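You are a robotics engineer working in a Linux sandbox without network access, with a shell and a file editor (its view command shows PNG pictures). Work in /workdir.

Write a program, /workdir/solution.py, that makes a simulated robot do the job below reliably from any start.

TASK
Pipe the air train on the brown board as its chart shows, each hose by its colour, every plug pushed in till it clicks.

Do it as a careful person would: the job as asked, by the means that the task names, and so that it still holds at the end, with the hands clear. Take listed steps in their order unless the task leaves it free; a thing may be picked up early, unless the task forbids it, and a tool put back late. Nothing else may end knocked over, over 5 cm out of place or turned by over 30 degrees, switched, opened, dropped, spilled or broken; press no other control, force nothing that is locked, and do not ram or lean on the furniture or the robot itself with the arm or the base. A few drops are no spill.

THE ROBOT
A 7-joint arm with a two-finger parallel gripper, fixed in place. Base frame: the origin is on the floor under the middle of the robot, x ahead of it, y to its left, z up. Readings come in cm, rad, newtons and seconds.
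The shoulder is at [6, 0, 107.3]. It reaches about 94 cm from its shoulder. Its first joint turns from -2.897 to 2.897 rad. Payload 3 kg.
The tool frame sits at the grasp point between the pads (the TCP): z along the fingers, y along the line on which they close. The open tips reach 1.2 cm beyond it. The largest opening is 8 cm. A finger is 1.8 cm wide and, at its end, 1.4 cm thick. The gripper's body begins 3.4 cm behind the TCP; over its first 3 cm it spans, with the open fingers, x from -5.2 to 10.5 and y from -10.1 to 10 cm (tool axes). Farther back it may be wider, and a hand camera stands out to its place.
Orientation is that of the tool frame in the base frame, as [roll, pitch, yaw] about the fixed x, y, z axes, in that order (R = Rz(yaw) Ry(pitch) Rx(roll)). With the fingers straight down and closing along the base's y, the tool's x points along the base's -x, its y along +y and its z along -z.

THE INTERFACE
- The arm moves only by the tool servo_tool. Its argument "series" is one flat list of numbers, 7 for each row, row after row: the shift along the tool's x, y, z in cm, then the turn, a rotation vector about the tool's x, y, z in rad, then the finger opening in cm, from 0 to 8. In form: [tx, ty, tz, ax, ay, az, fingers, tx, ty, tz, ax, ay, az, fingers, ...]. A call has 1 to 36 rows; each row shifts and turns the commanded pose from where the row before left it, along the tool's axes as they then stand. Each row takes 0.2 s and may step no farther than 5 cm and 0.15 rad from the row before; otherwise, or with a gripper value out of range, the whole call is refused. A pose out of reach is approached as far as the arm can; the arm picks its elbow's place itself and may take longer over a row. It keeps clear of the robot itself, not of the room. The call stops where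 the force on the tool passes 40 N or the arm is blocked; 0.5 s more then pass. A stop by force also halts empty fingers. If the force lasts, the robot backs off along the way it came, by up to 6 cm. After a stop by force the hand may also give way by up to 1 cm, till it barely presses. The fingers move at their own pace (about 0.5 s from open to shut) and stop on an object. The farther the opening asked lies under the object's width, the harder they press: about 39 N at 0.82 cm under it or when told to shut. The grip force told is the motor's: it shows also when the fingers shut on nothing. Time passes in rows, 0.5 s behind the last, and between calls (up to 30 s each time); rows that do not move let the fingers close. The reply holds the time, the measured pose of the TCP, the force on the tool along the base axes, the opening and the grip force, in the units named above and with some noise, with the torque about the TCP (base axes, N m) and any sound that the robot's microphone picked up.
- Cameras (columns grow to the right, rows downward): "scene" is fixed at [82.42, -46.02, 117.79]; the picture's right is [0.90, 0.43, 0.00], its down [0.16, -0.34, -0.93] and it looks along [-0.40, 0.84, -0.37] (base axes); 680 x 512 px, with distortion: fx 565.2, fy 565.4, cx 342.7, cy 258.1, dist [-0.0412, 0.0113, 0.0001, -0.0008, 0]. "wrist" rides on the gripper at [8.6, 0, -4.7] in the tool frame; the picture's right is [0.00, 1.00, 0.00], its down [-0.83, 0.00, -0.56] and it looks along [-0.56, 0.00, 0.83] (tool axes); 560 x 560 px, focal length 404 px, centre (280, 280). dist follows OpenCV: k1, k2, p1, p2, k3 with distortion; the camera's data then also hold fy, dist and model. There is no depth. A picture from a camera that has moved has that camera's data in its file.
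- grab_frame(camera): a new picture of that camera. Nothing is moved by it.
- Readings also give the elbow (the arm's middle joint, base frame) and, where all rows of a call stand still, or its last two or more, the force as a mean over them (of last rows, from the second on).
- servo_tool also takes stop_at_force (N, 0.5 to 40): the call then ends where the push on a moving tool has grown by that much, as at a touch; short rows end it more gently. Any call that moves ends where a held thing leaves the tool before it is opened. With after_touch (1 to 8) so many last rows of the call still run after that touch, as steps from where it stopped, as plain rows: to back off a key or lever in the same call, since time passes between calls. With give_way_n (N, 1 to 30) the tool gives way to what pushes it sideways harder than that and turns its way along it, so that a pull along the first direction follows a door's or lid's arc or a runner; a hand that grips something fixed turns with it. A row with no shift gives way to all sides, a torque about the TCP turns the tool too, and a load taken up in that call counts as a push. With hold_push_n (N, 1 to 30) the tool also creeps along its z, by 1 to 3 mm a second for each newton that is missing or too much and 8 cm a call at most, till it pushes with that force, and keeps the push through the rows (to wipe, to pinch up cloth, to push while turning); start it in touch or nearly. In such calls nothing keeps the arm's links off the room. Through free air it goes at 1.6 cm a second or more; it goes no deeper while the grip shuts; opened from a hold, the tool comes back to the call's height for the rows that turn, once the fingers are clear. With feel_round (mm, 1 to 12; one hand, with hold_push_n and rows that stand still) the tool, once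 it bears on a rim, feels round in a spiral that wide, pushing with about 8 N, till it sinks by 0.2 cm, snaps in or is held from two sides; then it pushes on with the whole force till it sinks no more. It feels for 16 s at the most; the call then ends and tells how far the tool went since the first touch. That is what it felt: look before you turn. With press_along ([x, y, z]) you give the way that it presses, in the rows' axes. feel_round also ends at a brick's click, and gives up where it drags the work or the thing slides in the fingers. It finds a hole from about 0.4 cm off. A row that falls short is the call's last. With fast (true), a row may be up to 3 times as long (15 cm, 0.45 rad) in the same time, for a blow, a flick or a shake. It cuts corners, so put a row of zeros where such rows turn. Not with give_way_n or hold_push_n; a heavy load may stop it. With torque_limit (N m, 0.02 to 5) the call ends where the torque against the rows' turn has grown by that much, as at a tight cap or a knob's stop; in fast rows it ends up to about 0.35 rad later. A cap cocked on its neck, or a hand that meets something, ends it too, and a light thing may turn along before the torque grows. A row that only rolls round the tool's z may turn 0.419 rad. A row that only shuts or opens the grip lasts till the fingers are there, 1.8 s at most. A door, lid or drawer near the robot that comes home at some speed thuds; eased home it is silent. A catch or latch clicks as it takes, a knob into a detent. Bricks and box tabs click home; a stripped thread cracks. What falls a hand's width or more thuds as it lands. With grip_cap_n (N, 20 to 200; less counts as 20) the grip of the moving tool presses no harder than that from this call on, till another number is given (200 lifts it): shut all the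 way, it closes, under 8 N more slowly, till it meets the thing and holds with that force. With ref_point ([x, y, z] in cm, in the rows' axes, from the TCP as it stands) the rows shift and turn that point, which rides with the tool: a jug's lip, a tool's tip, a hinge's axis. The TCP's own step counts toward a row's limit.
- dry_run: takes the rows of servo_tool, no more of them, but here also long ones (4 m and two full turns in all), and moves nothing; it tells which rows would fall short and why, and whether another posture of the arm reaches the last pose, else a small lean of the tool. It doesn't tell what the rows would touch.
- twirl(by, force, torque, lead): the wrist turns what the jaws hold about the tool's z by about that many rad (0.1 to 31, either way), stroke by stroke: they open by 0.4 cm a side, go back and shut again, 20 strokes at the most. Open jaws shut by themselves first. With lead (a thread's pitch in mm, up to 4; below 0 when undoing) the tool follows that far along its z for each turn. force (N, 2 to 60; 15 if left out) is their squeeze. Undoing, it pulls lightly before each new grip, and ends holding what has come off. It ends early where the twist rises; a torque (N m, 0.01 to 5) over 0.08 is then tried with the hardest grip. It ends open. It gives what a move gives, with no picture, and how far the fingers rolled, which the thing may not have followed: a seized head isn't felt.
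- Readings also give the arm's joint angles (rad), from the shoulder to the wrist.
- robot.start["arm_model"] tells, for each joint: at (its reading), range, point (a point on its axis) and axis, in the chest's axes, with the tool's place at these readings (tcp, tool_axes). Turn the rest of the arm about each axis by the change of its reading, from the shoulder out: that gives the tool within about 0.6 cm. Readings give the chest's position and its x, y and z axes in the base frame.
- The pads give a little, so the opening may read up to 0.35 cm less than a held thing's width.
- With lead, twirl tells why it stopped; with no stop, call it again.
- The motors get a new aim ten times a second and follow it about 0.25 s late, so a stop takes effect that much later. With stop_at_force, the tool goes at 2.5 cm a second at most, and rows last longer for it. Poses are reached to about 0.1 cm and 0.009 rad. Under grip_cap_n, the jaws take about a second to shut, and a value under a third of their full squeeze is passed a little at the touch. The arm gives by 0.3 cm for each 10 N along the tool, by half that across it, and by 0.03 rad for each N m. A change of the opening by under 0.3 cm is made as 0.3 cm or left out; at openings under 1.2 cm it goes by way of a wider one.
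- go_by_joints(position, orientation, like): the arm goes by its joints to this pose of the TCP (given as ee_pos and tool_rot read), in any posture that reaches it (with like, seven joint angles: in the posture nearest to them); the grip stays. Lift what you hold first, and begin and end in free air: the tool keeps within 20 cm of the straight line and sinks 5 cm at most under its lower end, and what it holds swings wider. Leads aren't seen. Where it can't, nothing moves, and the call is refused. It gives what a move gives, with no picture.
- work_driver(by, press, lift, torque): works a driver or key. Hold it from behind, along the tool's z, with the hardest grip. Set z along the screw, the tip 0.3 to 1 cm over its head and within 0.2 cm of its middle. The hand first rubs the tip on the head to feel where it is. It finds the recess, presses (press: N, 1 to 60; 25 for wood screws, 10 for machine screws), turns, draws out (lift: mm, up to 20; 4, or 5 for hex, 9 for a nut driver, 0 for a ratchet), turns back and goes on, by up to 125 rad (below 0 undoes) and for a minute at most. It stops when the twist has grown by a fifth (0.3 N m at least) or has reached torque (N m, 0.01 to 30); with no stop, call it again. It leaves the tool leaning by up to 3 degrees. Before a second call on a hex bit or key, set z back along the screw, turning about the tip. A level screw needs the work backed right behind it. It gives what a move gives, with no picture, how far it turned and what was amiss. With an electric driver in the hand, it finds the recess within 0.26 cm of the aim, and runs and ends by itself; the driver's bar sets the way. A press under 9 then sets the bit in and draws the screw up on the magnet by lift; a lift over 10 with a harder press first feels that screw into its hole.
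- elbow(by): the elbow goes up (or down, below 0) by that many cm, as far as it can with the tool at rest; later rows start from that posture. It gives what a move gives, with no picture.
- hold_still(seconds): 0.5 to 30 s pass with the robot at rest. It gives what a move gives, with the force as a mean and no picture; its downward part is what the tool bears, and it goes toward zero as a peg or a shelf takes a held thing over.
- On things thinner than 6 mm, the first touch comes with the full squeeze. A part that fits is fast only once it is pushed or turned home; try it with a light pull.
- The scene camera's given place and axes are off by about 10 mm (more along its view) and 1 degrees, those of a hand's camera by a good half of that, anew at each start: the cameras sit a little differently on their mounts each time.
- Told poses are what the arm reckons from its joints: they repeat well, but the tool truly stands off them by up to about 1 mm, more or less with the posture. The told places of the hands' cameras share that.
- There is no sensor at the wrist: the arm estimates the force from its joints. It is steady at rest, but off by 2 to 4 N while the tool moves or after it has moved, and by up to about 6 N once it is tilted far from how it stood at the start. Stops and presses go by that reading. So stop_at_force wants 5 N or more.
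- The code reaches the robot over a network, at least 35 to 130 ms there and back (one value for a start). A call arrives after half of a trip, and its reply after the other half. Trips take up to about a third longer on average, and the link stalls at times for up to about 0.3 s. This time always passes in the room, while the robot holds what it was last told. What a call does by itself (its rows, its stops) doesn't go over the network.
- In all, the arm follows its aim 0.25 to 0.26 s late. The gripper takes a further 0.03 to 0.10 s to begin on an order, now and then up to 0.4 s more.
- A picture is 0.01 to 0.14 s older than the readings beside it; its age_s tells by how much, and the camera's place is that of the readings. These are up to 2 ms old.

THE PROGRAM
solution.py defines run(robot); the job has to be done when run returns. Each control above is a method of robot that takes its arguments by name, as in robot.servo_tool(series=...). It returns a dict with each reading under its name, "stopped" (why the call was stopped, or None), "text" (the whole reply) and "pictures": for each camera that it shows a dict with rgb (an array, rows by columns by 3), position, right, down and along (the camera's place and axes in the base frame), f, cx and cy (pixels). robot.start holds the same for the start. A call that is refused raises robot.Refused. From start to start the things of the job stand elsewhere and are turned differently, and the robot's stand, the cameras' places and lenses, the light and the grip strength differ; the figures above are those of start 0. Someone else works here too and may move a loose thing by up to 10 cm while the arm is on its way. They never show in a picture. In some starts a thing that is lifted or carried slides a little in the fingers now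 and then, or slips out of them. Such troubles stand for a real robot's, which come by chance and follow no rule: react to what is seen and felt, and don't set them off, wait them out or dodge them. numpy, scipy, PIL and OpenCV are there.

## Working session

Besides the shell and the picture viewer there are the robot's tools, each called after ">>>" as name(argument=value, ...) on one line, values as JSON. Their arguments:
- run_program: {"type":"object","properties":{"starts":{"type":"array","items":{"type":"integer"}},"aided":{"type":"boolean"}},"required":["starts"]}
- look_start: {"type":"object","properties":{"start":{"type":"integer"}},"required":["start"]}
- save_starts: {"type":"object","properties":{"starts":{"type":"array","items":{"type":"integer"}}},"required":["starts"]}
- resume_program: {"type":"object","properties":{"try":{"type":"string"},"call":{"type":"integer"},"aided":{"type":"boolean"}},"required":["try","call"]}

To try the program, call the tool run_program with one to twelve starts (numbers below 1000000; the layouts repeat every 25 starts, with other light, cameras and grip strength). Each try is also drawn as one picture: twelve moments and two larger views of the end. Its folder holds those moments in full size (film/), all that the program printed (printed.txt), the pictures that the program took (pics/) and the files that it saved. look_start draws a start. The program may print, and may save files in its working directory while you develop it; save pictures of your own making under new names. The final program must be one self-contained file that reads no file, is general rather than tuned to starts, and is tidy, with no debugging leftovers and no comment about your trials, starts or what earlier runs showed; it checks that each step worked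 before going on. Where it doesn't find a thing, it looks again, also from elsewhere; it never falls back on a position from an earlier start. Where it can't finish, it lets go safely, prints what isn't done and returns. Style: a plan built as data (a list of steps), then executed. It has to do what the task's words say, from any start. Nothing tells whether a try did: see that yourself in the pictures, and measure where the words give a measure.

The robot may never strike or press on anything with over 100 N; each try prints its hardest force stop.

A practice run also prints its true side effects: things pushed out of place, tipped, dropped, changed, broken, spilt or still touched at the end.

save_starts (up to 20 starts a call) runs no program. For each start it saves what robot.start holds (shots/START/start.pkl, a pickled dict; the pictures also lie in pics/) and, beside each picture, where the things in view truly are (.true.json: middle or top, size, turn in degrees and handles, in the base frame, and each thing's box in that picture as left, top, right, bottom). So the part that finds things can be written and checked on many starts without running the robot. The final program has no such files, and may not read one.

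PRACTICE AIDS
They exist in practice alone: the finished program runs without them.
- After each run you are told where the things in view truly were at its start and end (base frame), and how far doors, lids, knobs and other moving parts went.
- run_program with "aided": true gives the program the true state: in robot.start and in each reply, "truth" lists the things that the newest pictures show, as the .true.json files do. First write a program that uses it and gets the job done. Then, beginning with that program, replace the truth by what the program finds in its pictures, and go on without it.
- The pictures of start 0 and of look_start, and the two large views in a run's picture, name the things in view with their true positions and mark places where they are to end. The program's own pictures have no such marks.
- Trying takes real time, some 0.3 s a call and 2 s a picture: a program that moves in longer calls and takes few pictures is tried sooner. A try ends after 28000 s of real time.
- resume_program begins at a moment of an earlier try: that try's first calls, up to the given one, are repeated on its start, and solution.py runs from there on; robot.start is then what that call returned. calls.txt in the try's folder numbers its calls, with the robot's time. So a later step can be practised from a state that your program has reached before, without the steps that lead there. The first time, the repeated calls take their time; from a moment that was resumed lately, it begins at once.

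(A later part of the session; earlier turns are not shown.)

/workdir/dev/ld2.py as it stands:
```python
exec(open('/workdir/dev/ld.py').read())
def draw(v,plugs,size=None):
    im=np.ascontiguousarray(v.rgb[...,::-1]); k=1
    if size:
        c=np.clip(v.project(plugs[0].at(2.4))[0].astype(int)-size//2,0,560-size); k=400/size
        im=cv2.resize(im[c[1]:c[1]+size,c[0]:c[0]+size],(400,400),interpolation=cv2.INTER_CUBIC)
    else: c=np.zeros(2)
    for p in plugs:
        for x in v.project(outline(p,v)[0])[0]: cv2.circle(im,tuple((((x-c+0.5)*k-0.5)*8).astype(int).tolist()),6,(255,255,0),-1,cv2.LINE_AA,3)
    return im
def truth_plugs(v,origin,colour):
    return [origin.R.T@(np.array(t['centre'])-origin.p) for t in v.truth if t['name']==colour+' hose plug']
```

```bash
cd /workdir; cat dev/src/j_work.py; cat dev/rp.py
```

```text
# ---------------------------------------------------------------- handling

# Tilts of a plug that sticks in its socket, in degrees: about the jaws' line and across it.
ROCKING = [(3, 0), (-3, 0), (0, 2.5), (0, -2.5), (6, 0), (-6, 0), (9, 0), (-9, 0)]


class Job(Planner):
    way_back = ()

    def reach_for(self, grasp, onward):
        """Brings the open hand before a grasp, in the posture from which it best goes on through those poses."""
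        arm = self.arm
        lasts = arm.postures(onward[-1])[:4]
        if not lasts:
            raise NoWay("the arm can't reach where the hose is to go")
        arm.grip(grasp.opening)
        postures = sorted(arm.postures(grasp.before), key=lambda q: arm.paths(q, [grasp.before, *onward], lasts)[0][1])
        for posture in postures:
            with suppress(NoWay):
                return arm.travel(grasp.before, postures=[posture])
        raise NoWay("the arm can't get to the hose")

    def close_on(self, grasp, least, most):
        arm = self.arm
        arm.line([Pose(grasp.pose.p - 1.5 * grasp.approach, grasp.pose.R)], stop_at_force=12)
        arm.line([grasp.pose], step=0.3, stop_at_force=12)
        if np.linalg.norm(arm.pose.p - grasp.pose.p) > 0.45:
            raise Trouble("the open hand stopped short of its grasp")
        arm.grip(0.0)
        if not least < arm.width < most:
            raise Trouble(f"the fingers closed to {arm.width:.2f} cm")

    def let_go(self, opening, way):
        """Opens the fingers and draws the hand back."""
        self.arm.grip(opening)
        self.way_back = ()
        self.arm.line([Pose(self.arm.pose.p - 6 * way, self.arm.pose.R)], step=1.0)

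    def move_hose(self, colour, tried):
        """Brings a hose whose plugs can't be grasped slantwise to a better place."""
        arm = self.arm
        handle, grasp, way = self.choose_move(colour, tried)
        tried.append(handle.point)
        self.reach_for(grasp, way[:-1])
        if misfit([arm.view()], colour, handle.point[None])[0] > 0.6:
            raise Trouble(f"the {colour} hose is no longer where it was")
        self.close_on(grasp, 0.25, 2 * handle.radius + 0.4)
        self.way_back = (way[0], grasp.pose)
        arm.travel(way[-2], [way[:-2]], hose=colour)
        arm.line([Pose(way[-1].p + 0.1 * UP, way[-1].R)], step=0.5, stop_at_force=10)
        self.ends[colour] = [end.moved(compose(way[-1], inverse(grasp.pose))) for end in self.ends[colour]]
        self.let_go(grasp.opening, unit(way[-1].R[:, 2] - UP * (way[-1].p[2] < 3)))

    def carry_ways(self, grasp, plug, goal):
        """Lists of key poses that take a grasped plug upright and toward the goal, ever farther from the units."""
        hangs = plug.axis[2] < -0.7
        first = Pose(grasp.pose.p + (1.7 * UP if hangs else -4 * grasp.way), grasp.pose.R)
        facing = grasp.way if hangs else -plug.axis
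        R = upright(plug.moved(inverse(grasp.pose)), np.arctan2(-facing[0], facing[1]), UP).R
        s, d, z = first.p
        before_board = np.clip(s, BOARD[0] - 12, BOARD[1] + 12)
        for front, higher in [(-8.5, 0), (-11.5, 0), (-14.5, 0), (-14.5, 6), (-18, 0), (-18, 10)][1 - hangs:]:
            height = max(goal.p[2], z) + higher
            place = np.array([s, np.clip(d, min(front, -14.5), front) if s == before_board or d < front else d, height])
            yield [first, *[Pose(np.r_[place[:2], z], first.R)] * int(hangs), Pose(place, R),
                   *[Pose(np.array([before_board, front, height]), R)] * int(s != before_board),
                   Pose(np.array([goal.p[0], min(goal.p[1], front), height]), goal.R)]

    def in_hand(self, colour, view, expected):
        """The held plug in the tool's axes. Along the line of sight, only a large change is believed."""
        to_tool = inverse(view.tool)

        def prior(plug):
            plug = plug.moved(to_tool)
            return [plug.at(2.6)[1] / 0.4, *(plug.axis - expected.axis) / 0.03]

        guess = expected.moved(view.tool)
        tips = guess.tip + np.outer(np.linspace(-1.5, 2.0, 36), guess.axis)
        guess = Plug(tips[likeness([view], colour, tips, np.tile(guess.axis, (36, 1))).argmax()], guess.axis)
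        plug, _ = fit_plug([view], colour, guess, prior)
        held, ray = plug.moved(to_tool), unit(plug.tip - view.camera.p) @ view.tool.R
        if likeness([view], colour, *plug) < 0.55 or not 2.85 < held.tip @ held.axis < 4.5:
            raise Trouble(f"the {colour} plug doesn't sit right in the fingers")
        deeper = (held.tip - expected.tip) @ ray
        if abs(deeper) < 0.7:
            held = Plug(held.tip - deeper * ray, unit([expected.axis[0], held.axis[1] / 2, expected.axis[2]]))
        return held

    def side_seen(self, colour, view, held, expected):
        """On which side of the hand the hose's other plug hangs."""
        tip, right = held.moved(view.tool).tip, -view.tool.R[:, 1]
        scores = {}
        for side in (-1, 1):
            tips = tip + lattice((1.5, 8, -4.5, 4.5, -8.5, 0), 0.45) @ np.array([side * right, np.cross(UP, right), UP])
            axes = unit((tip - tips) * [0.025, 0.025, 0] - UP)
            best = likeness([view], colour, tips, axes).argmax()
            scores[side] = likeness([view], colour, *best_near([view], colour, Plug(tips[best], axes[best]), 0.3))[0]
        return -expected if scores[-expected] > max(0.7, scores[expected] + 0.1) else expected

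    def waiting_place(self, colour, held, side):
        """The socket for the held plug, the hand's heading there, and its pose before it."""
        _, socket, yaw = self.placement(colour, held, side)
        if not socket:
            raise Trouble(f"the arm can't reach a socket of the {colour} hose")
        return socket, yaw, upright(held, yaw, SOCKETS[socket] + WAITING)

    def take(self, colour):
        """Takes a loose plug and holds it upright before its socket. Returns how it is held, and where it goes."""
        arm, tried = self.arm, []
        views = self.locate(colour)
        while not (choice := self.choose_grasp(colour, 2.5 + 3 * len(tried))):
            if len(tried) == 3:
                raise Trouble(f"no plug of the {colour} hose can be grasped")
            self.move_hose(colour, tried)
            views = self.locate(colour)
        end, skew, grasp = choice
        side = end.side if self.anchor(colour) is None else 0
        plug = skewed(end.plug, grasp.way, skew)
        held = plug.moved(inverse(grasp.pose))
        socket, yaw, goal = self.waiting_place(colour, held, side)
        self.reach_for(grasp, next(self.carry_ways(grasp, plug, goal)) + [goal])
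        view = arm.view()
        if likeness([view], colour, *end.plug) < 0.55:
            raise Trouble(f"the {colour} plug is no longer where it was")
        plug = skewed(fit_plug(views + [view], colour, end.plug)[0], grasp.way, skew)
        grasp = plug_grasp(plug, grasp.way, np.arcsin(held.axis[2]), grasp.opening)
        self.close_on(grasp, 1.2, 1.7)
        held = self.in_hand(colour, arm.view(), plug.moved(inverse(arm.pose)))
        ways = list(self.carry_ways(grasp, plug, goal))
        self.way_back = (*ways[0][-2::-1], Pose(grasp.pose.p + 0.3 * UP, grasp.pose.R))
        arm.line(ways[0][:1], step=1.0)
        arm.travel(goal, [way[1:] for way in ways], load=[held.tip], hose=colour)
        view = arm.view()
        held = self.in_hand(colour, view, held)
        if side and self.side_seen(colour, view, held, side) != side:
            side = -side
            socket, yaw, goal = self.waiting_place(colour, held, side)
            arm.travel(goal, [[Pose(x.p - [0, out, 0], x.R) for x in (arm.pose, goal)] for out in (3, 7)], hose=colour)
        return held, socket, yaw, side

    def push_home(self, colour, held, socket, yaw):
        """Brings the pin over the hole, finds it, and pushes till the plug clicks."""
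        arm, face = self.arm, SOCKETS[socket]

        def depth():
            return face[2] - held.moved(arm.pose).tip[2]

        def press(rows, force, **options):
            arm.servo(rows, hold_push_n=force, press_along=(-UP @ arm.pose.R).tolist(), **options)
            if arm.width < 1.1:
                raise Trouble(f"the {colour} plug left the fingers")
            return arm.heard("snap")

        if not arm.line([upright(held, yaw, face + shift) for shift in ([0, -4, 1.5], [0, 0, 1.2])], step=1.0):
            raise Trouble(f"the way to {socket} was blocked ({arm.reading['stopped']})")
        held = self.in_hand(colour, arm.view(), held)
        for _ in range(2):
            arm.line([upright(held, yaw, face + 0.3 * UP)], step=0.5)
        arm.line([upright(held, yaw, face - 0.7 * UP)], step=0.12, stop_at_force=8)
        clicked = False
        for wide in (4, 9):
            if depth() < 0.25:
                clicked = press([np.zeros(6)] * 4, 12, feel_round=wide)
                arm.line([upright(held, yaw, held.moved(arm.pose).tip)])
        if depth() < 0.25:
            raise Trouble(f"the pin doesn't find the hole of {socket}")
        clicked, tilt = clicked or press([np.zeros(6)] * 6, 24), np.zeros(3)
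        for pitch, roll in ROCKING:
            if clicked:
                break
            rock = np.radians(pitch * np.array([0, 1, 0]) + roll * np.cross(held.axis, [0, 1, 0])) - tilt
            count, tilt = int(np.ceil(np.linalg.norm(rock) / 0.012)), tilt + rock
            clicked = press([np.r_[0, 0, 0, rock / count]] * count + [np.zeros(6)] * 2, 28, ref_point=held.at(0.6).tolist())
        if not clicked:
            raise Trouble(f"the {colour} plug doesn't click in {socket}")

    def plug_in(self, colour):
        """Takes one loose plug of the hose and seats it."""
        held, socket, yaw, side = self.take(colour)
        self.push_home(colour, held, socket, yaw)
        other = self.anchor(colour)
        self.seated.add(socket)
        self.ends[colour] = []
        self.hanging.pop(colour, None)
        if side:
            self.hanging[colour] = other = hanging_place(socket, yaw, side)
        self.arm.arches[colour] = arch(SOCKETS[socket] + 3.4 * UP, other + 3 * UP)
        self.let_go(2.1, heading(yaw) - 0.4 * UP)
        print(f"{colour} plug clicked into {socket}")

    def pipe(self, colour):
        while self.free_sockets(colour):
            self.plug_in(colour)

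    def inspect(self, colour):
        """Looks at the hose's plugs, and seats any that has come out."""
        self.pipe(colour)
        middle = np.mean([SOCKETS[socket] for socket in CHART[colour]], axis=0)
        self.confirm(colour, self.look_round(middle + 2 * UP, FROM_FRONT, 30))

    def recover(self):
        """After a trouble: puts back what the hand still holds, and clears the hand."""
        arm = self.arm
        if self.way_back and arm.width > 0.25:
            with suppress(Trouble):
                if arm.pose.p[2] > 9 and gap(arm.pose.p * [1, 1, 0], BOARD) < 0.1:
                    arm.line([Pose(arm.pose.p + shift, arm.pose.R) for shift in ([0, 0, 2.5], [0, -9, 3])], step=0.7)
                arm.travel(self.way_back[-2], [self.way_back[:-2]], hose="any")
                arm.line(self.way_back[-1:], step=0.7, stop_at_force=10)
        if arm.opening < 8:
            self.let_go(min(8.0, max(arm.opening, arm.width + 1.2)), arm.pose.R[:, 2])

    def park(self):
        self.arm.grip(8.0)
        self.arm.travel(Pose(np.array([18, -22, 34.0]), frame(-UP, -heading(0))))


# ---------------------------------------------------------------- the plan

Step = namedtuple("Step", "name action arguments tries")


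def execute(job, plan):
    """Runs the steps in order, each till it works or its tries are used up. Returns those that never worked."""
    failed = []
    for step in plan:
        for _ in range(step.tries):
            try:
                step.action(job, *step.arguments)
                break
            except Trouble as trouble:
                print(f"{step.name}: {trouble}")
                job.recover()
        else:
            failed.append(step)
    return failed


def run(robot):
    job = Job(robot)
    survey = [Step("find the board", Job.find_board, (), 2),
              Step("measure the board", Job.measure_board, (), 2),
              Step("find the hoses", Job.find_hoses, (), 2)]
    if not any(execute(job, [step]) for step in survey):
        order = job.order()
        execute(job, [*(Step(f"pipe the {colour} hose", Job.pipe, (colour,), 5) for colour in order),
                      *(Step(f"check the {colour} hose", Job.inspect, (colour,), 3) for colour in order),
                      Step("draw the hand clear", Job.park, (), 2)])
    missing = [f"{colour} in {socket}" for colour in CHART for socket in job.free_sockets(colour)]
    print("not done: " + ", ".join(missing) if missing else "all nine plugs are in")
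# replay helper: R=Run('runs/016_start0'); R.view(k); job,seen=R.job(event_index)
exec(open('/workdir/dev/ld2.py').read())
import os
class FakeRobot:
    class Refused(Exception): pass
    def __init__(s,start): s.start=start
class Run:
    def __init__(s,d):
        if not d.startswith('/'): d='/workdir/runs/'+d.replace('runs/','')
        s.d=d; s.log=pickle.load(open(d+'/log.pkl','rb')); s.files=sorted([f for f in glob.glob(d+'/pics/*_wrist.png') if not os.path.basename(f).startswith('000')],key=lambda f:int(os.path.basename(f).split('_')[0]))
        s.start=s.log.get('start') or pickle.load(open('/workdir/shots/%d/start.pkl'%(int(d.split('start')[1])%25),'rb'))
    def view(s,k):
        x=s.log['views'][k]; v=View(dict(rgb=cv2.imread(s.files[k])[...,::-1].copy(),f=x['f'],cx=280.,cy=280.),Pose(*x['camera']),Pose(*x['tool']),x['opening']); v.index=k; v.truth=x['truth']; v.origin=Pose(*x['origin']); return v
    def sights(s): return [e for e in s.log['events'] if e[0]=='sight']
    def mk(s,st):
        j=Job(FakeRobot(s.start)); j.arm.work_in(Pose(*st['origin'])); j.seated=set(st['seated']); j.hanging=dict(st['hanging']); j.arm.arches=dict(st['arches']); j.under=st['under']
        j.ends={c:[End(p and Plug(*p),l) for p,l in es] for c,es in st['ends'].items()}
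        j.arm.mount=Pose(*st['mount']); j.arm.reading=dict(s.start,**st['reading']); j.arm.opening=st['opening']
        return j
    def located(s,v0):
        "job as after the locate whose first view is v0"
        e=[e for e in s.log['events'] if e[0]=='located' and e[2] and e[2][0]==v0][0]
        return s.mk(e[3]),e[1],[s.view(k) for k in e[2]]
    def sighted(s,v0):
        e=[e for e in s.sights() if e[2] and e[2][0]==v0][0]
        return s.mk(e[4]),e[1],[s.view(k) for k in e[2]],e[3]
    def mont(s,ks,out='/workdir/tmp/m.png',cols=4,scale=0.6): mont([s.files[k] for k in ks],out,cols,scale)

class SimRobot:
    "kinematic stand-in: joints follow orders"
    class Refused(Exception): pass
    def __init__(s,start,q,verbose=True):
        s.start=start; s.k=Kinematics(start,SAME); s.q=np.array(q,float); s.w=8.; s.verbose=verbose; s.moves=[]
        p,R,_,_=s.k.forward(s.q); s.pose=Pose(p[0],R[0])
    def ik(s,pose):
        for _ in range(15):
            e,J=s.k._miss(s.q[None],pose.p,pose.R); w=np.array([1,1,1,30,30,30.]); e,J=e[0]*w,J[0]*w[:,None]
            s.q=np.clip(s.q-np.linalg.solve(J.T@J+np.eye(7),J.T@e),s.k.low,s.k.high)
        s.pose=pose
    def reply(s): return {'ee_pos':s.pose.p,'tool_rot':Rot.from_matrix(s.pose.R).as_euler('xyz'),'joint angles':s.q.copy(),'opening':s.w,'stopped':None,'text':''}
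    def go_by_joints(s,position,orientation,like):
        s.moves.append((s.q.copy(),np.array(like)))
        s.q=np.array(like); s.ik(Pose(np.array(position),Rot.from_euler('xyz',orientation).as_matrix()))
        if s.verbose: print('   go',s.q.round(2),np.round(position,1))
        return s.reply()
    def servo_tool(s,series,**k):
        for r in np.reshape(series,(-1,7)): s.ik(compose(s.pose,Pose(r[:3],turn(r[3:6])))); s.w=max(r[6],1.38)
        return s.reply()
    def hold_still(s,seconds): return s.reply()
def simulate(j,start,verbose=True):
    j.arm.robot=SimRobot(start,j.arm.joints,verbose); j.arm.reading=j.arm.robot.reply(); return j.arm.robot
```

```bash
cd /workdir; cat dev/build.sh; dev/build.sh; python -c "import ast;ast.parse(open('solution.py').read())"; cp -r dev/src dev/src_020
```

```text
#!/bin/sh
cd /workdir; cat dev/src/[a-z]_*.py > solution.py; [ "$1" = final ] || cat dev/wrap.py >> solution.py; python3 -m py_compile solution.py && wc -l solution.py
1668 solution.py
```

>>> run_program(starts=[0,2,3,5], aided=true)

```text
start 0: the program ran to its end; ended at 1298 s after 915 calls; force stops 1, the hardest at 40 N; side effects: none; picture: runs/020_start0/film.png
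truly, at the start (base frame, cm): blue air hose middle [80.5, 24.2, 74.5]; blue hose plug middle [71.1, 16.7, 74.8], turned 25.0 degrees; blue hose plug middle [69.5, 22.2, 74.7], turned -93.0 degrees; red air hose middle [25.3, 37.2, 74.4]; red hose plug middle [35.7, 31.5, 74.7], turned 43.0 degrees; red hose plug middle [32.0, 28.3, 74.7], turned 42.0 degrees; yellow air hose middle [50.7, 21.1, 74.4]; yellow hose plug middle [39.4, 24.6, 74.7], turned -125.0 degrees; yellow hose plug middle [42.4, 28.4, 74.7], turned -127.0 degrees; green air hose middle [73.0, 17.6, 75.2]; green hose plug middle [72.5, 6.1, 74.8], turned -1.0 degrees; green hose plug middle [68.9, 8.0, 74.9], turned -17.0 degrees; black air hose middle [23.8, 64.0, 76.9]; black hose plug middle [12.1, 59.5, 74.7], turned -55.0 degrees
truly, at the end (base frame, cm): blue air hose middle [39.2, 46.9, 96.3]; blue hose plug middle [44.0, 41.7, 86.1], turned 76.0 degrees; blue hose plug middle [35.2, 50.5, 84.6], turned 88.0 degrees; red air hose middle [46.1, 41.3, 95.1]; red hose plug middle [53.4, 32.3, 86.1], turned 89.0 degrees; red hose plug middle [37.9, 47.8, 84.6], turned 88.0 degrees; yellow air hose middle [51.1, 35.1, 95.9]; yellow hose plug middle [56.1, 29.6, 86.1], turned 92.0 degrees; yellow hose plug middle [47.4, 38.3, 84.1], turned 95.0 degrees; green air hose middle [61.7, 17.1, 89.1]; green hose plug middle [60.9, 24.8, 84.1], turned -152.0 degrees; green hose plug middle [58.4, 18.8, 76.3], turned -156.0 degrees; black air hose middle [33.9, 52.6, 92.7]; black hose plug middle [41.3, 44.4, 86.1], turned 51.0 degrees
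o 0.00 cm | pipe the green hose: the fingers closed to 0.00 cm | check the green hose: no plug of the green hose can be grasped | check the green hose: the hand can't bring the green hose to a better place | check the green hose: no plug of the green hose can be grasped | not done: green in TRAP OUT

start 2: the program ran to its end; ended at 1245 s after 767 calls; force stops 0; side effects: none; picture: runs/020_start2/film.png
truly, at the start (base frame, cm): blue air hose middle [84.5, 12.9, 74.4]; blue hose plug middle [74.7, 6.1, 74.7], turned -93.0 degrees; blue hose plug middle [73.5, 10.9, 74.7], turned -73.0 degrees; red air hose middle [29.4, 37.3, 74.4]; red hose plug middle [39.1, 30.6, 74.7], turned 37.0 degrees; red hose plug middle [35.1, 27.8, 74.7], turned 36.0 degrees; yellow air hose middle [52.2, 18.8, 74.4]; yellow hose plug middle [40.6, 21.1, 74.7], turned -120.0 degrees; yellow hose plug middle [43.2, 25.2, 74.7], turned -121.0 degrees; green air hose middle [73.9, 7.6, 75.2]; green hose plug middle [69.1, -1.9, 74.7], turned -41.0 degrees; green hose plug middle [65.0, 0.5, 74.7], turned -28.0 degrees; black air hose middle [29.3, 58.9, 77.0]; black hose plug middle [15.4, 59.0, 74.7], turned -58.0 degrees
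truly, at the end (base frame, cm): blue air hose middle [46.6, 39.8, 96.2]; blue hose plug middle [51.1, 34.7, 86.1], turned 1.0 degrees; blue hose plug middle [42.3, 43.4, 84.6], turned 3.0 degrees; red air hose middle [54.2, 34.1, 94.2]; red hose plug middle [45.0, 40.7, 84.6], turned -4.0 degrees; red hose plug middle [60.5, 25.2, 86.1], turned -4.0 degrees; yellow air hose middle [58.0, 28.2, 95.8]; yellow hose plug middle [63.2, 22.5, 86.1], turned 132.0 degrees; yellow hose plug middle [54.5, 31.2, 84.1], turned 100.0 degrees; black air hose middle [45.2, 45.7, 89.9]; black hose plug middle [48.3, 37.4, 86.1], turned 51.0 degrees
w hose: the yellow plug doesn't stand in FOAM OUT | check the green hose: the green plug doesn't click in METER IN | check the green hose: the green plug doesn't click in METER IN | check the green hose: the green plug doesn't sit right in the fingers | not done: green in TRAP OUT, green in METER IN

start 3: the program ran to its end; ended at 874 s after 605 calls; force stops 0; side effects: none; picture: runs/020_start3/film.png
truly, at the start (base frame, cm): blue air hose middle [65.6, 38.8, 74.4]; blue hose plug middle [62.1, 27.5, 74.7], turned -35.0 degrees; blue hose plug middle [58.3, 30.4, 74.7], turned -37.0 degrees; red air hose middle [14.6, 56.4, 74.4]; red hose plug middle [25.5, 51.7, 74.7], turned 49.0 degrees; red hose plug middle [22.2, 48.2, 74.7], turned 48.0 degrees; yellow air hose middle [41.3, 31.8, 74.4]; yellow hose plug middle [31.4, 38.4, 74.7], turned -142.0 degrees; yellow hose plug middle [35.4, 41.2, 74.7], turned -143.0 degrees; green air hose middle [65.7, 25.7, 74.4]; green hose plug middle [59.7, 15.5, 74.7], turned -49.0 degrees; green hose plug middle [56.6, 19.3, 74.7], turned -50.0 degrees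; black air hose middle [14.8, 77.1, 76.9]; black hose plug middle [2.7, 70.7, 74.7], turned -57.0 degrees
truly, at the end (base frame, cm): blue air hose middle [32.2, 60.0, 95.6]; blue hose plug middle [28.2, 64.6, 84.6], turned 3.0 degrees; blue hose plug middle [36.9, 55.9, 86.1], turned 20.0 degrees; red air hose middle [39.0, 55.4, 95.1]; red hose plug middle [46.3, 46.4, 86.1], turned 86.0 degrees; red hose plug middle [30.9, 61.9, 84.6], turned 89.0 degrees; yellow air hose middle [44.0, 49.2, 95.9]; yellow hose plug middle [49.0, 43.7, 86.1], turned 96.0 degrees; yellow hose plug middle [40.3, 52.5, 84.1], turned 94.0 degrees; green air hose middle [49.0, 44.8, 93.8]; green hose plug middle [43.0, 49.8, 84.1], turned -4.0 degrees; green hose plug middle [53.8, 39.0, 84.1], turned 47.0 degrees; black air hose middle [22.6, 64.0, 90.5]; black hose plug middle [34.2, 58.6, 86.1], turned 43.0 degrees
pipe the yellow hose: the yellow plug doesn't click in TRAP IN | all nine plugs are in

start 5: the program ran to its end; ended at 1203 s after 815 calls; force stops 0; side effects: none; picture: runs/020_start5/film.png
truly, at the start (base frame, cm): blue air hose middle [78.7, 26.3, 74.4]; blue hose plug middle [75.9, 14.7, 74.7], turned -32.0 degrees; blue hose plug middle [71.9, 17.5, 74.7], turned -33.0 degrees; red air hose middle [31.1, 41.6, 74.4]; red hose plug middle [40.3, 34.1, 74.7], turned 33.0 degrees; red hose plug middle [36.1, 31.6, 74.7], turned 32.0 degrees; yellow air hose middle [53.4, 14.4, 74.4]; yellow hose plug middle [46.1, 23.7, 74.7], turned -163.0 degrees; yellow hose plug middle [50.7, 25.1, 74.7], turned -162.0 degrees; green air hose middle [84.4, 13.2, 74.4]; green hose plug middle [81.2, 1.8, 74.7], turned -34.0 degrees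; green hose plug middle [77.3, 4.7, 74.7], turned -35.0 degrees; black air hose middle [29.4, 65.0, 76.9]; black hose plug middle [15.2, 63.6, 74.7], turned -67.0 degrees
truly, at the end (base frame, cm): blue air hose middle [45.9, 46.6, 96.2]; blue hose plug middle [51.0, 41.7, 86.1], turned 87.0 degrees; blue hose plug middle [42.3, 50.5, 84.6], turned 90.0 degrees; red air hose middle [53.7, 40.9, 94.5]; red hose plug middle [45.0, 47.8, 84.6], turned 1.0 degrees; red hose plug middle [60.5, 32.3, 86.1], turned -8.0 degrees; yellow air hose middle [64.2, 36.5, 93.3]; yellow hose plug middle [63.2, 29.6, 86.1], turned 46.0 degrees; yellow hose plug middle [63.0, 35.9, 80.4], turned 23.0 degrees; green air hose middle [62.6, 29.6, 93.7]; green hose plug middle [57.1, 35.6, 84.2], turned -5.0 degrees; green hose plug middle [67.9, 24.9, 84.1], turned 44.0 degrees; black air hose middle [42.8, 53.3, 92.1]; black hose plug middle [48.3, 44.4, 86.1], turned 48.0 degrees
and stopped short of its grasp | check the yellow hose: the hand can't bring the yellow hose to a better place | check the yellow hose: the hand can't bring the yellow hose to a better place | check the yellow hose: the hand can't bring the yellow hose to a better place | not done: yellow in TRAP IN
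```

```bash
cd /workdir; cut -c1-230 runs/020_start0/dbg.txt | head -70
```

```text
[  31 #29 v9] board [35.24 50.41 74.07] shoulder [ 14.94 -56.32  33.23] mount [ 0.23  0.24 -0.69]
[  58 #54 v17] survey {'red': [(True, 38), (True, 38)], 'yellow': [(True, 38), (True, 38)], 'green': [(True, 38), (True, 38)], 'blue': [(True, 38), (True, 38)], 'black': [(True, 38)]} {('blue', 'green')}
[  89 #66 v20] located red [17, 18, 19] (([13.3, -17.9, 0.8], [1.0, 0.09, 0.0]), 38, 1) (([13.7, -13.1, 0.7], [0.99, 0.1, -0.03]), 38, -1) err [0.2, 0.2]
[  89 #66 v20]  grasp [ 13.72 -13.1    0.75] way [-0.04  0.1  -0.99] skew 0 slant 45 3.4 room 0.9 0s
[ 126 #92 v24]   into FOAM IN yaw 40 side -1 depths [0.47 1.45] off [0.05 0.04]
[ 128 #93 v24] >> red plug clicked into FOAM IN
[ 142 #105 v27] located red [24, 25, 26] (([21.2, -3.8, 6.6], [0.16, 0.19, -0.97]), 14, -1) err [0.1]
[ 142 #105 v27]  grasp [21.17 -3.85  6.59] way [-0.13  0.98  0.17] skew 8 slant 44 3.4 room 0.4 1s
[ 167 #120 v29]    refused go_by_joints it found no way there; nothing moved [ 0.05  0.09  0.8   2.57  1.51  0.04 -1.59] [-0.16  0.2   1.07  2.69  0.88 -0.29 -0.94]
[ 169 #121 v29]    refused go_by_joints it found no way there; nothing moved [ 0.14 -0.03  0.78  2.78  0.87 -0.05 -0.83] [ 0.47  0.04  0.37  2.91  0.07 -0.37 -0.12]
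[ 178 #127 v30]    held [ 2.26 -0.1   3.3 ] change [0.44 0.04 0.33] th 44.8 w 1.38
[ 182 #130 v31]    held [ 1.9  -0.09  3.01] change [-0.36  0.01 -0.29] th 44.8 w 1.38
[ 190 #135 v31]   into FLOW OUT yaw 0 side 0 depths [0.43 1.42] off [0.   0.02]
[ 192 #136 v31] >> red plug clicked into FLOW OUT
[ 205 #147 v34] located yellow [31, 32, 33] (([21.3, -15.4, 0.8], [-0.96, -0.27, -0.04]), 38, -1) (([20.7, -10.6, 0.8], [-0.96, -0.26, -0.04]), 38, 1) err [0.2, 0.2]
[ 205 #147 v34]  grasp [ 21.33 -15.38   0.77] way [ 0.01  0.11 -0.99] skew 0 slant 45 3.4 room 0.7 0s
[ 246 #174 v38]   into FOAM OUT yaw 50 side -1 depths [0.39 1.45] off [ 0.06 -0.08]
[ 248 #175 v38] >> yellow plug clicked into FOAM OUT
[ 264 #187 v41] located yellow [38, 39, 40] (([25.4, -4.1, 5.8], [0.15, 0.22, -0.96]), 15, 1) err [0.1]
[ 264 #187 v41]  grasp [25.44 -4.11  5.81] way [-0.24  0.95  0.18] skew 0 slant 45 3.4 room 0.8 0s
[ 297 #212 v45]   into TRAP IN yaw 10 side 0 depths [0.42 1.43] off [-0.01 -0.02]
[ 299 #213 v45] >> yellow plug clicked into TRAP IN
[ 313 #225 v48] located green [45, 46, 47] (([53.8, -6.2, 0.9], [0.26, -0.96, 0.12]), 38, -1) (([57.7, -5.0, 0.9], [0.77, -0.64, -0.06]), 30, 1) err [0.1, 0.2]
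[ 313 #225 v48]  grasp [57.66 -5.03  0.89] way [-0.11 -0.04 -0.99] skew 0 slant 45 3.4 room 1.1 0s
[ 323 #231 v49]    ! servo_tool [] stopped in row 5: the arm was blocked; the commanded pose is now the measured one [-0.4, 0.1, 0.6] w 3.43
[ 325 #231 v49] >> pipe the green hose: the open hand stopped short of its grasp
[ 339 #244 v52] located green [49, 50, 51] (([53.8, -6.2, 0.9], [0.26, -0.96, 0.12]), 38, -1) (([57.7, -5.0, 0.9], [0.77, -0.64, -0.05]), 28, 1) err [0.1, 0.2]
[ 339 #244 v52]  grasp [57.67 -5.02  0.89] way [-0.11 -0.05 -0.99] skew 0 slant 45 3.4 room 1.1 0s
[ 378 #273 v56]    ! servo_tool ['heard: snap'] stopped in row 6: the force on the tool passed its limit at 40 N (the readings are from after the stop); the c [-2.9, -1.2, 5.7] w 1.38
[ 381 #274 v56]   into METER IN yaw 0 side 1 depths [0.46 0.94 1.23 1.78] off [-0.02 -0.05]
[ 383 #275 v56] >> green plug clicked into METER IN
[ 395 #286 v59] located green [56, 57, 58] (([42.3, 0.5, 3.3], [-0.25, -0.05, -0.97]), 38, -1) err [0.1]
[ 395 #286 v59]  grasp [42.34  0.47  3.3 ] way [-0.5   0.86  0.08] skew -8 slant 48 3.4 room 0.3 2s
[ 407 #293 v60] >> pipe the green hose: the fingers closed to 0.00 cm
[ 421 #306 v63] located green [60, 61, 62] (([42.4, 0.5, 3.2], [-0.25, -0.06, -0.97]), 38, -1) err [0.2]
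[ 421 #306 v63]  grasp [42.43  0.5   3.18] way [-0.5   0.86  0.08] skew -8 slant 48 3.4 room 0.3 2s
[ 433 #313 v64] >> pipe the green hose: the fingers closed to 0.00 cm
[ 447 #326 v67] located green [64, 65, 66] (([42.4, 0.6, 3.2], [-0.25, -0.05, -0.97]), 38, -1) err [0.2]
[ 447 #326 v67]  grasp [42.43  0.58  3.17] way [-0.5   0.86  0.08] skew -8 slant 48 3.4 room 0.3 2s
[ 459 #333 v68] >> pipe the green hose: the fingers closed to 0.00 cm
[ 473 #346 v71] located green [68, 69, 70] (([42.4, 0.5, 3.2], [-0.26, -0.06, -0.96]), 38, -1) err [0.1]
[ 473 #346 v71]  grasp [42.4   0.5   3.18] way [-0.5   0.86  0.08] skew -8 slant 48 3.4 room 0.3 2s
[ 484 #353 v72] >> pipe the green hose: the fingers closed to 0.00 cm
[ 503 #367 v75] located blue [72, 73, 74] (([58.0, 1.1, 0.8], [0.2, -0.98, 0.01]), 38, -1) (([44.4, 4.5, 0.7], [-0.44, -0.9, 0.04]), 38, 1) err [0.2, 0.4] truth [[57.9, 1.0, 0.6], [44.2, 4.1, 0.6]]
[ 503 #367 v75]  MOVE arc 39 [57.9   1.35  0.78] z [ 0.   -0.01 -1.  ] by [  6. -12.  -0.] turn 12 top 5 1s
[ 533 #389 v79] located blue [76, 77, 78] (([62.8, -10.8, 0.8], [0.09, -1.0, -0.01]), 38, -1) (([44.4, 0.6, 0.9], [-0.92, -0.4, -0.06]), 38, 1) err [0.2, 0.3]
[ 533 #389 v79]  grasp [ 62.82 -10.79   0.76] way [-0.    0.01 -1.  ] skew 0 slant 45 3.4 room 1.1 0s
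[ 584 #419 v83]   into DRYER OUT yaw 30 side -1 depths [0.18 0.89 0.88 0.88 1.45] off [ 0.04 -0.19]
[ 586 #420 v83] >> blue plug clicked into DRYER OUT
[ 608 #434 v86] located blue [83, 84, 85] (([7.3, -3.0, 5.7], [0.21, 0.16, -0.97]), 38, 1) err [0.1]
[ 608 #434 v86]  grasp [ 7.32 -3.    5.67] way [0.17 0.97 0.19] skew 0 slant 45 3.4 room 0.6 0s
[ 645 #462 v90]   into FLOW IN yaw 0 side 0 depths [0.43 1.41] off [-0.01 -0.01]
[ 647 #463 v90] >> blue plug clicked into FLOW IN
[ 660 #475 v93] located black [90, 91, 92] (([-22.7, -9.9, 0.7], [0.06, -1.0, 0.02]), 38, 1) err [0.2]
[ 660 #475 v93]  grasp [-22.73  -9.87   0.74] way [ 0.11 -0.02 -0.99] skew 0 slant 45 3.4 room 1.1 0s
[ 699 #504 v97]   into DRYER IN yaw 0 side 0 depths [0.45 1.42] off [-0.02  0.01]
[ 701 #505 v97] >> black plug clicked into DRYER IN
[ 702 #506 v97]    refused go_by_joints it found no way there; nothing moved [-0.7   1.02  1.41  2.6  -2.36  0.81  1.64] [-1.31  1.26  1.92  2.89 -1.6   1.01  0.97]
[ 760 #545 v106] located green [103, 104, 105] (([41.7, -1.0, 2.3], [-0.26, -0.08, -0.96]), 38, 1) err [0.2]
[ 760 #545 v106]  MOVE arc 5 [43.72 -0.72  9.62] z [-0.03  1.   -0.08] by [-11.42  -6.28   0.48] turn 0 top 12 0s
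[ 807 #578 v110] located green [107, 108, 109] (([41.7, 2.5, 2.3], [-0.26, 0.22, -0.94]), 38, -1) err [0.1]
[ 807 #578 v110]  MOVE arc 8 [44.74  0.25 11.87] z [0.05 0.99 0.09] by [-12.44  -7.25   1.23] turn -0 top 25 0s
[ 854 #611 v114] located green [111, 112, 113] (([41.8, 2.1, 2.2], [-0.31, 0.24, -0.92]), 38, -1) err [0.2]
[ 854 #611 v114]  MOVE arc 10 [46.78 -0.74 12.98] z [-0.01  1.   -0.01] by [-14.48  -6.26   2.12] turn -0 top 27 0s
[ 899 #640 v118] located green [115, 116, 117] (([40.5, -0.7, 3.7], [-0.44, 0.2, -0.88]), 38, -1) err [0.1]
[ 899 #640 v118] >> check the green hose: no plug of the green hose can be grasped
[ 914 #650 v121] located green [118, 119, 120] (([40.5, -0.7, 3.7], [-0.43, 0.19, -0.88]), 38, 1) err [0.1]
[ 914 #650 v121]  MOVE arc 4 [43.19 -2.18  9.09] z [-0.07  0.99 -0.14] by [-10.89  -4.82   0.01] turn -0 top 11 0s
[ 962 #683 v125] located green [122, 123, 124] (([40.5, -0.8, 3.7], [-0.44, 0.19, -0.88]), 38, 1) err [0.1]
[ 962 #683 v125]  MOVE arc 12 [48.56 -3.76 14.67] z [0.04 1.   0.05] by [-16.26  -3.24   2.43] turn 0 top 19 0s
```

```bash
cd /workdir; cut -c1-230 runs/020_start3/dbg.txt | head -70
```

```text
[  32 #29 v9] board [28.12 64.56 74.02] shoulder [ 30.03 -61.28  33.29] mount [-0.09 -0.45  0.87]
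[  60 #53 v17] survey {'red': [(True, 38), (True, 38)], 'yellow': [(True, 38), (True, 38)], 'green': [(True, 38), (True, 38)], 'blue': [(True, 38), (True, 38)], 'black': [(True, 38)]} {('green', 'blue')}
[  87 #63 v20] located red [17, 18, 19] (([7.4, -15.8, 0.7], [0.98, 0.18, -0.01]), 38, 1) (([7.3, -11.0, 0.7], [0.98, 0.18, 0.0]), 38, -1) err [0.0, 0.1]
[  87 #63 v20]  grasp [  7.3  -10.96   0.73] way [-0.01  0.1  -0.99] skew -16 slant 47 3.4 room 0.3 1s
[ 128 #92 v24]   into FOAM IN yaw 40 side -1 depths [0.43 0.85 1.47] off [0.03 0.01]
[ 130 #93 v24] >> red plug clicked into FOAM IN
[ 153 #108 v27] located red [24, 25, 26] (([21.1, -3.7, 5.7], [0.17, 0.19, -0.97]), 38, 1) err [0.1]
[ 153 #108 v27]  grasp [21.09 -3.73  5.73] way [0.07 0.98 0.2 ] skew 0 slant 45 3.4 room 0.6 0s
[ 196 #139 v31]   into FLOW OUT yaw 0 side 0 depths [0.25 0.9  0.88 1.45] off [ 0.07 -0.  ]
[ 198 #140 v31] >> red plug clicked into FLOW OUT
[ 215 #153 v34] located yellow [31, 32, 33] (([21.8, -11.2, 0.8], [-1.0, 0.03, 0.0]), 38, 1) (([20.9, -15.0, 0.9], [-0.99, 0.1, -0.05]), 38, -1) err [0.2, 0.3]
[ 215 #153 v34]  grasp [ 20.92 -15.03   0.9 ] way [ 0.05 -0.01 -1.  ] skew 0 slant 45 3.4 room 1.3 0s
[ 265 #186 v38]   into FOAM OUT yaw 50 side -1 depths [0.42 1.36] off [0.03 0.04]
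[ 267 #187 v38] >> yellow plug clicked into FOAM OUT
[ 288 #202 v41] located yellow [38, 39, 40] (([24.8, -3.7, 6.7], [0.18, 0.19, -0.97]), 13, -1) err [0.2]
[ 288 #202 v41]  grasp [24.77 -3.68  6.66] way [-0.14  0.98  0.16] skew 0 slant 49 3.4 room 0.6 0s
[ 305 #213 v43]    held [ 1.91 -0.11  3.37] change [ 0.34 -0.12  0.31] th 49.0 w 1.39
[ 312 #220 v44]    held [ 2.14 -0.08  3.57] change [0.22 0.03 0.19] th 49.0 w 1.39
[ 316 #223 v45]    held [ 2.3 -0.1  3.7] change [ 0.16 -0.02  0.13] th 49.0 w 1.39
[ 351 #235 v45] >> pipe the yellow hose: the yellow plug doesn't click in TRAP IN
[ 361 #241 v45]   into TRAP IN yaw 0 side 0 depths [0.39 0.45 0.53 0.47 0.54 0.56 0.71 0.61 0.88 0.69 4.81] off [ 8.26 -3.3 ]
[ 375 #252 v48] located yellow [45, 46, 47] (([24.8, -3.8, 5.7], [0.17, 0.21, -0.96]), 38, 1) err [0.1]
[ 375 #252 v48]  grasp [24.85 -3.78  5.7 ] way [0.07 0.97 0.22] skew 0 slant 49 3.4 room 1.1 0s
[ 420 #282 v52]   into TRAP IN yaw 0 side 0 depths [0.2  0.9  0.84 1.4 ] off [ 0.03 -0.  ]
[ 422 #283 v52] >> yellow plug clicked into TRAP IN
[ 440 #297 v55] located blue [52, 53, 54] (([50.3, -2.2, 0.9], [0.29, -0.96, -0.02]), 38, -1) (([45.5, -2.8, 0.8], [0.29, -0.96, -0.0]), 38, 1) err [0.2, 0.2]
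[ 440 #297 v55]  MOVE arc 39 [45.37 -2.54  0.85] z [-0.12  0.41 -0.91] by [ -0. -12.   0.] turn -12 top 6 2s
[ 476 #320 v59] located blue [56, 57, 58] (([52.6, -11.6, 0.8], [0.41, -0.91, 0.03]), 38, -1) (([45.6, -14.3, 0.8], [0.25, -0.97, -0.03]), 38, 1) err [0.1, 0.0]
[ 476 #320 v59]  grasp [ 45.6  -14.31   0.81] way [-0.11 -0.   -0.99] skew 8 slant 35 3.4 room 1.1 2s
[ 518 #347 v63]   into DRYER OUT yaw -30 side 1 depths [0.31 1.11] off [0.02 0.  ]
[ 520 #348 v63] >> blue plug clicked into DRYER OUT
[ 542 #363 v66] located blue [63, 64, 65] (([17.2, -3.9, 5.5], [-0.18, 0.04, -0.98]), 38, -1) err [0.2]
[ 542 #363 v66]  grasp [17.17 -3.95  5.52] way [0.01 1.   0.04] skew 0 slant 45 3.4 room 0.8 0s
[ 561 #375 v68]    held [ 1.16 -0.14  3.61] change [-0.64 -0.14  0.66] th 45.8 w 1.48
[ 568 #382 v69]    held [ 1.73 -0.06  3.13] change [ 0.57  0.07 -0.49] th 45.5 w 1.39
[ 583 #392 v70]   into FLOW IN yaw 0 side 0 depths [0.13 0.77 0.77 1.36] off [-0.04  0.17]
[ 585 #393 v70] >> blue plug clicked into FLOW IN
[ 599 #405 v73] located green [70, 71, 72] (([54.9, -13.3, 0.9], [0.28, -0.96, -0.0]), 38, 1) (([57.5, -13.1, 0.8], [0.11, -0.99, -0.0]), 38, -1) err [0.2, 0.2]
[ 599 #405 v73]  MOVE arc 2 [53.66 -9.09  0.32] z [ 0.  0. -1.] by [ 1.5  0.  -0. ] turn 12 top 5 1s
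[ 615 #415 v74]    ! servo_tool [] stopped in row 8: the force on the tool changed by as much as was asked; the commanded pose now lies on the ro [-1.7, -1.2, 3.1] w 0.49
[ 631 #427 v77] located green [74, 75, 76] (([56.8, -13.0, 0.9], [0.5, -0.86, -0.01]), 38, 1) (([59.1, -13.1, 0.8], [0.36, -0.93, 0.01]), 38, -1) err [0.2, 0.1]
[ 631 #427 v77]  MOVE arc 5 [52.89 -6.53  0.32] z [ 0.  0. -1.] by [ 1.5  0.  -0. ] turn 12 top 5 1s
[ 646 #437 v78]    ! servo_tool [] stopped in row 8: the force on the tool changed by as much as was asked; the commanded pose now lies on the ro [-0.3, -1.3, 2.9] w 0.52
[ 662 #449 v81] located green [78, 79, 80] (([59.4, -11.9, 2.3], [0.68, -0.72, 0.14]), 38, 1) (([59.2, -12.9, 0.7], [0.3, -0.95, 0.02]), 38, -1) err [0.1, 0.1]
[ 662 #449 v81]  grasp [ 59.38 -11.94   2.28] way [ 0.09 -0.1  -0.99] skew 0 slant 45 3.4 room 1.6 0s
[ 706 #478 v85]   into METER IN yaw 0 side 1 depths [0.09 0.86 0.85 1.36] off [-0.02  0.25]
[ 708 #479 v85] >> green plug clicked into METER IN
[ 721 #490 v88] located green [85, 86, 87] (([41.6, 0.8, 5.1], [-0.21, -0.0, -0.98]), 13, -1) err [0.2]
[ 721 #490 v88]  grasp [41.59  0.85  5.14] way [-0.8   0.57  0.17] skew 0 slant 45 2.4 room 0.5 2s
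[ 760 #516 v92]   into TRAP OUT yaw 0 side 0 depths [0.56 1.36] off [-0.02  0.03]
[ 762 #517 v92] >> green plug clicked into TRAP OUT
[ 777 #529 v95] located black [92, 93, 94] (([-22.3, -13.6, 0.8], [0.05, -1.0, 0.01]), 38, 1) err [0.1]
[ 777 #529 v95]  grasp [-22.27 -13.6    0.77] way [-0.1  -0.02 -0.99] skew 16 slant 33 3.4 room 1.1 0s
[ 790 #538 v97]    held [ 2.31 -0.27  3.04] change [ 0.22 -0.24  0.19] th 34.9 w 1.39
[ 815 #556 v99]   into DRYER IN yaw 0 side 0 depths [0.37 1.32] off [0.   0.04]
[ 817 #557 v99] >> black plug clicked into DRYER IN
[ 874 #605 v114] >> all nine plugs are in
```

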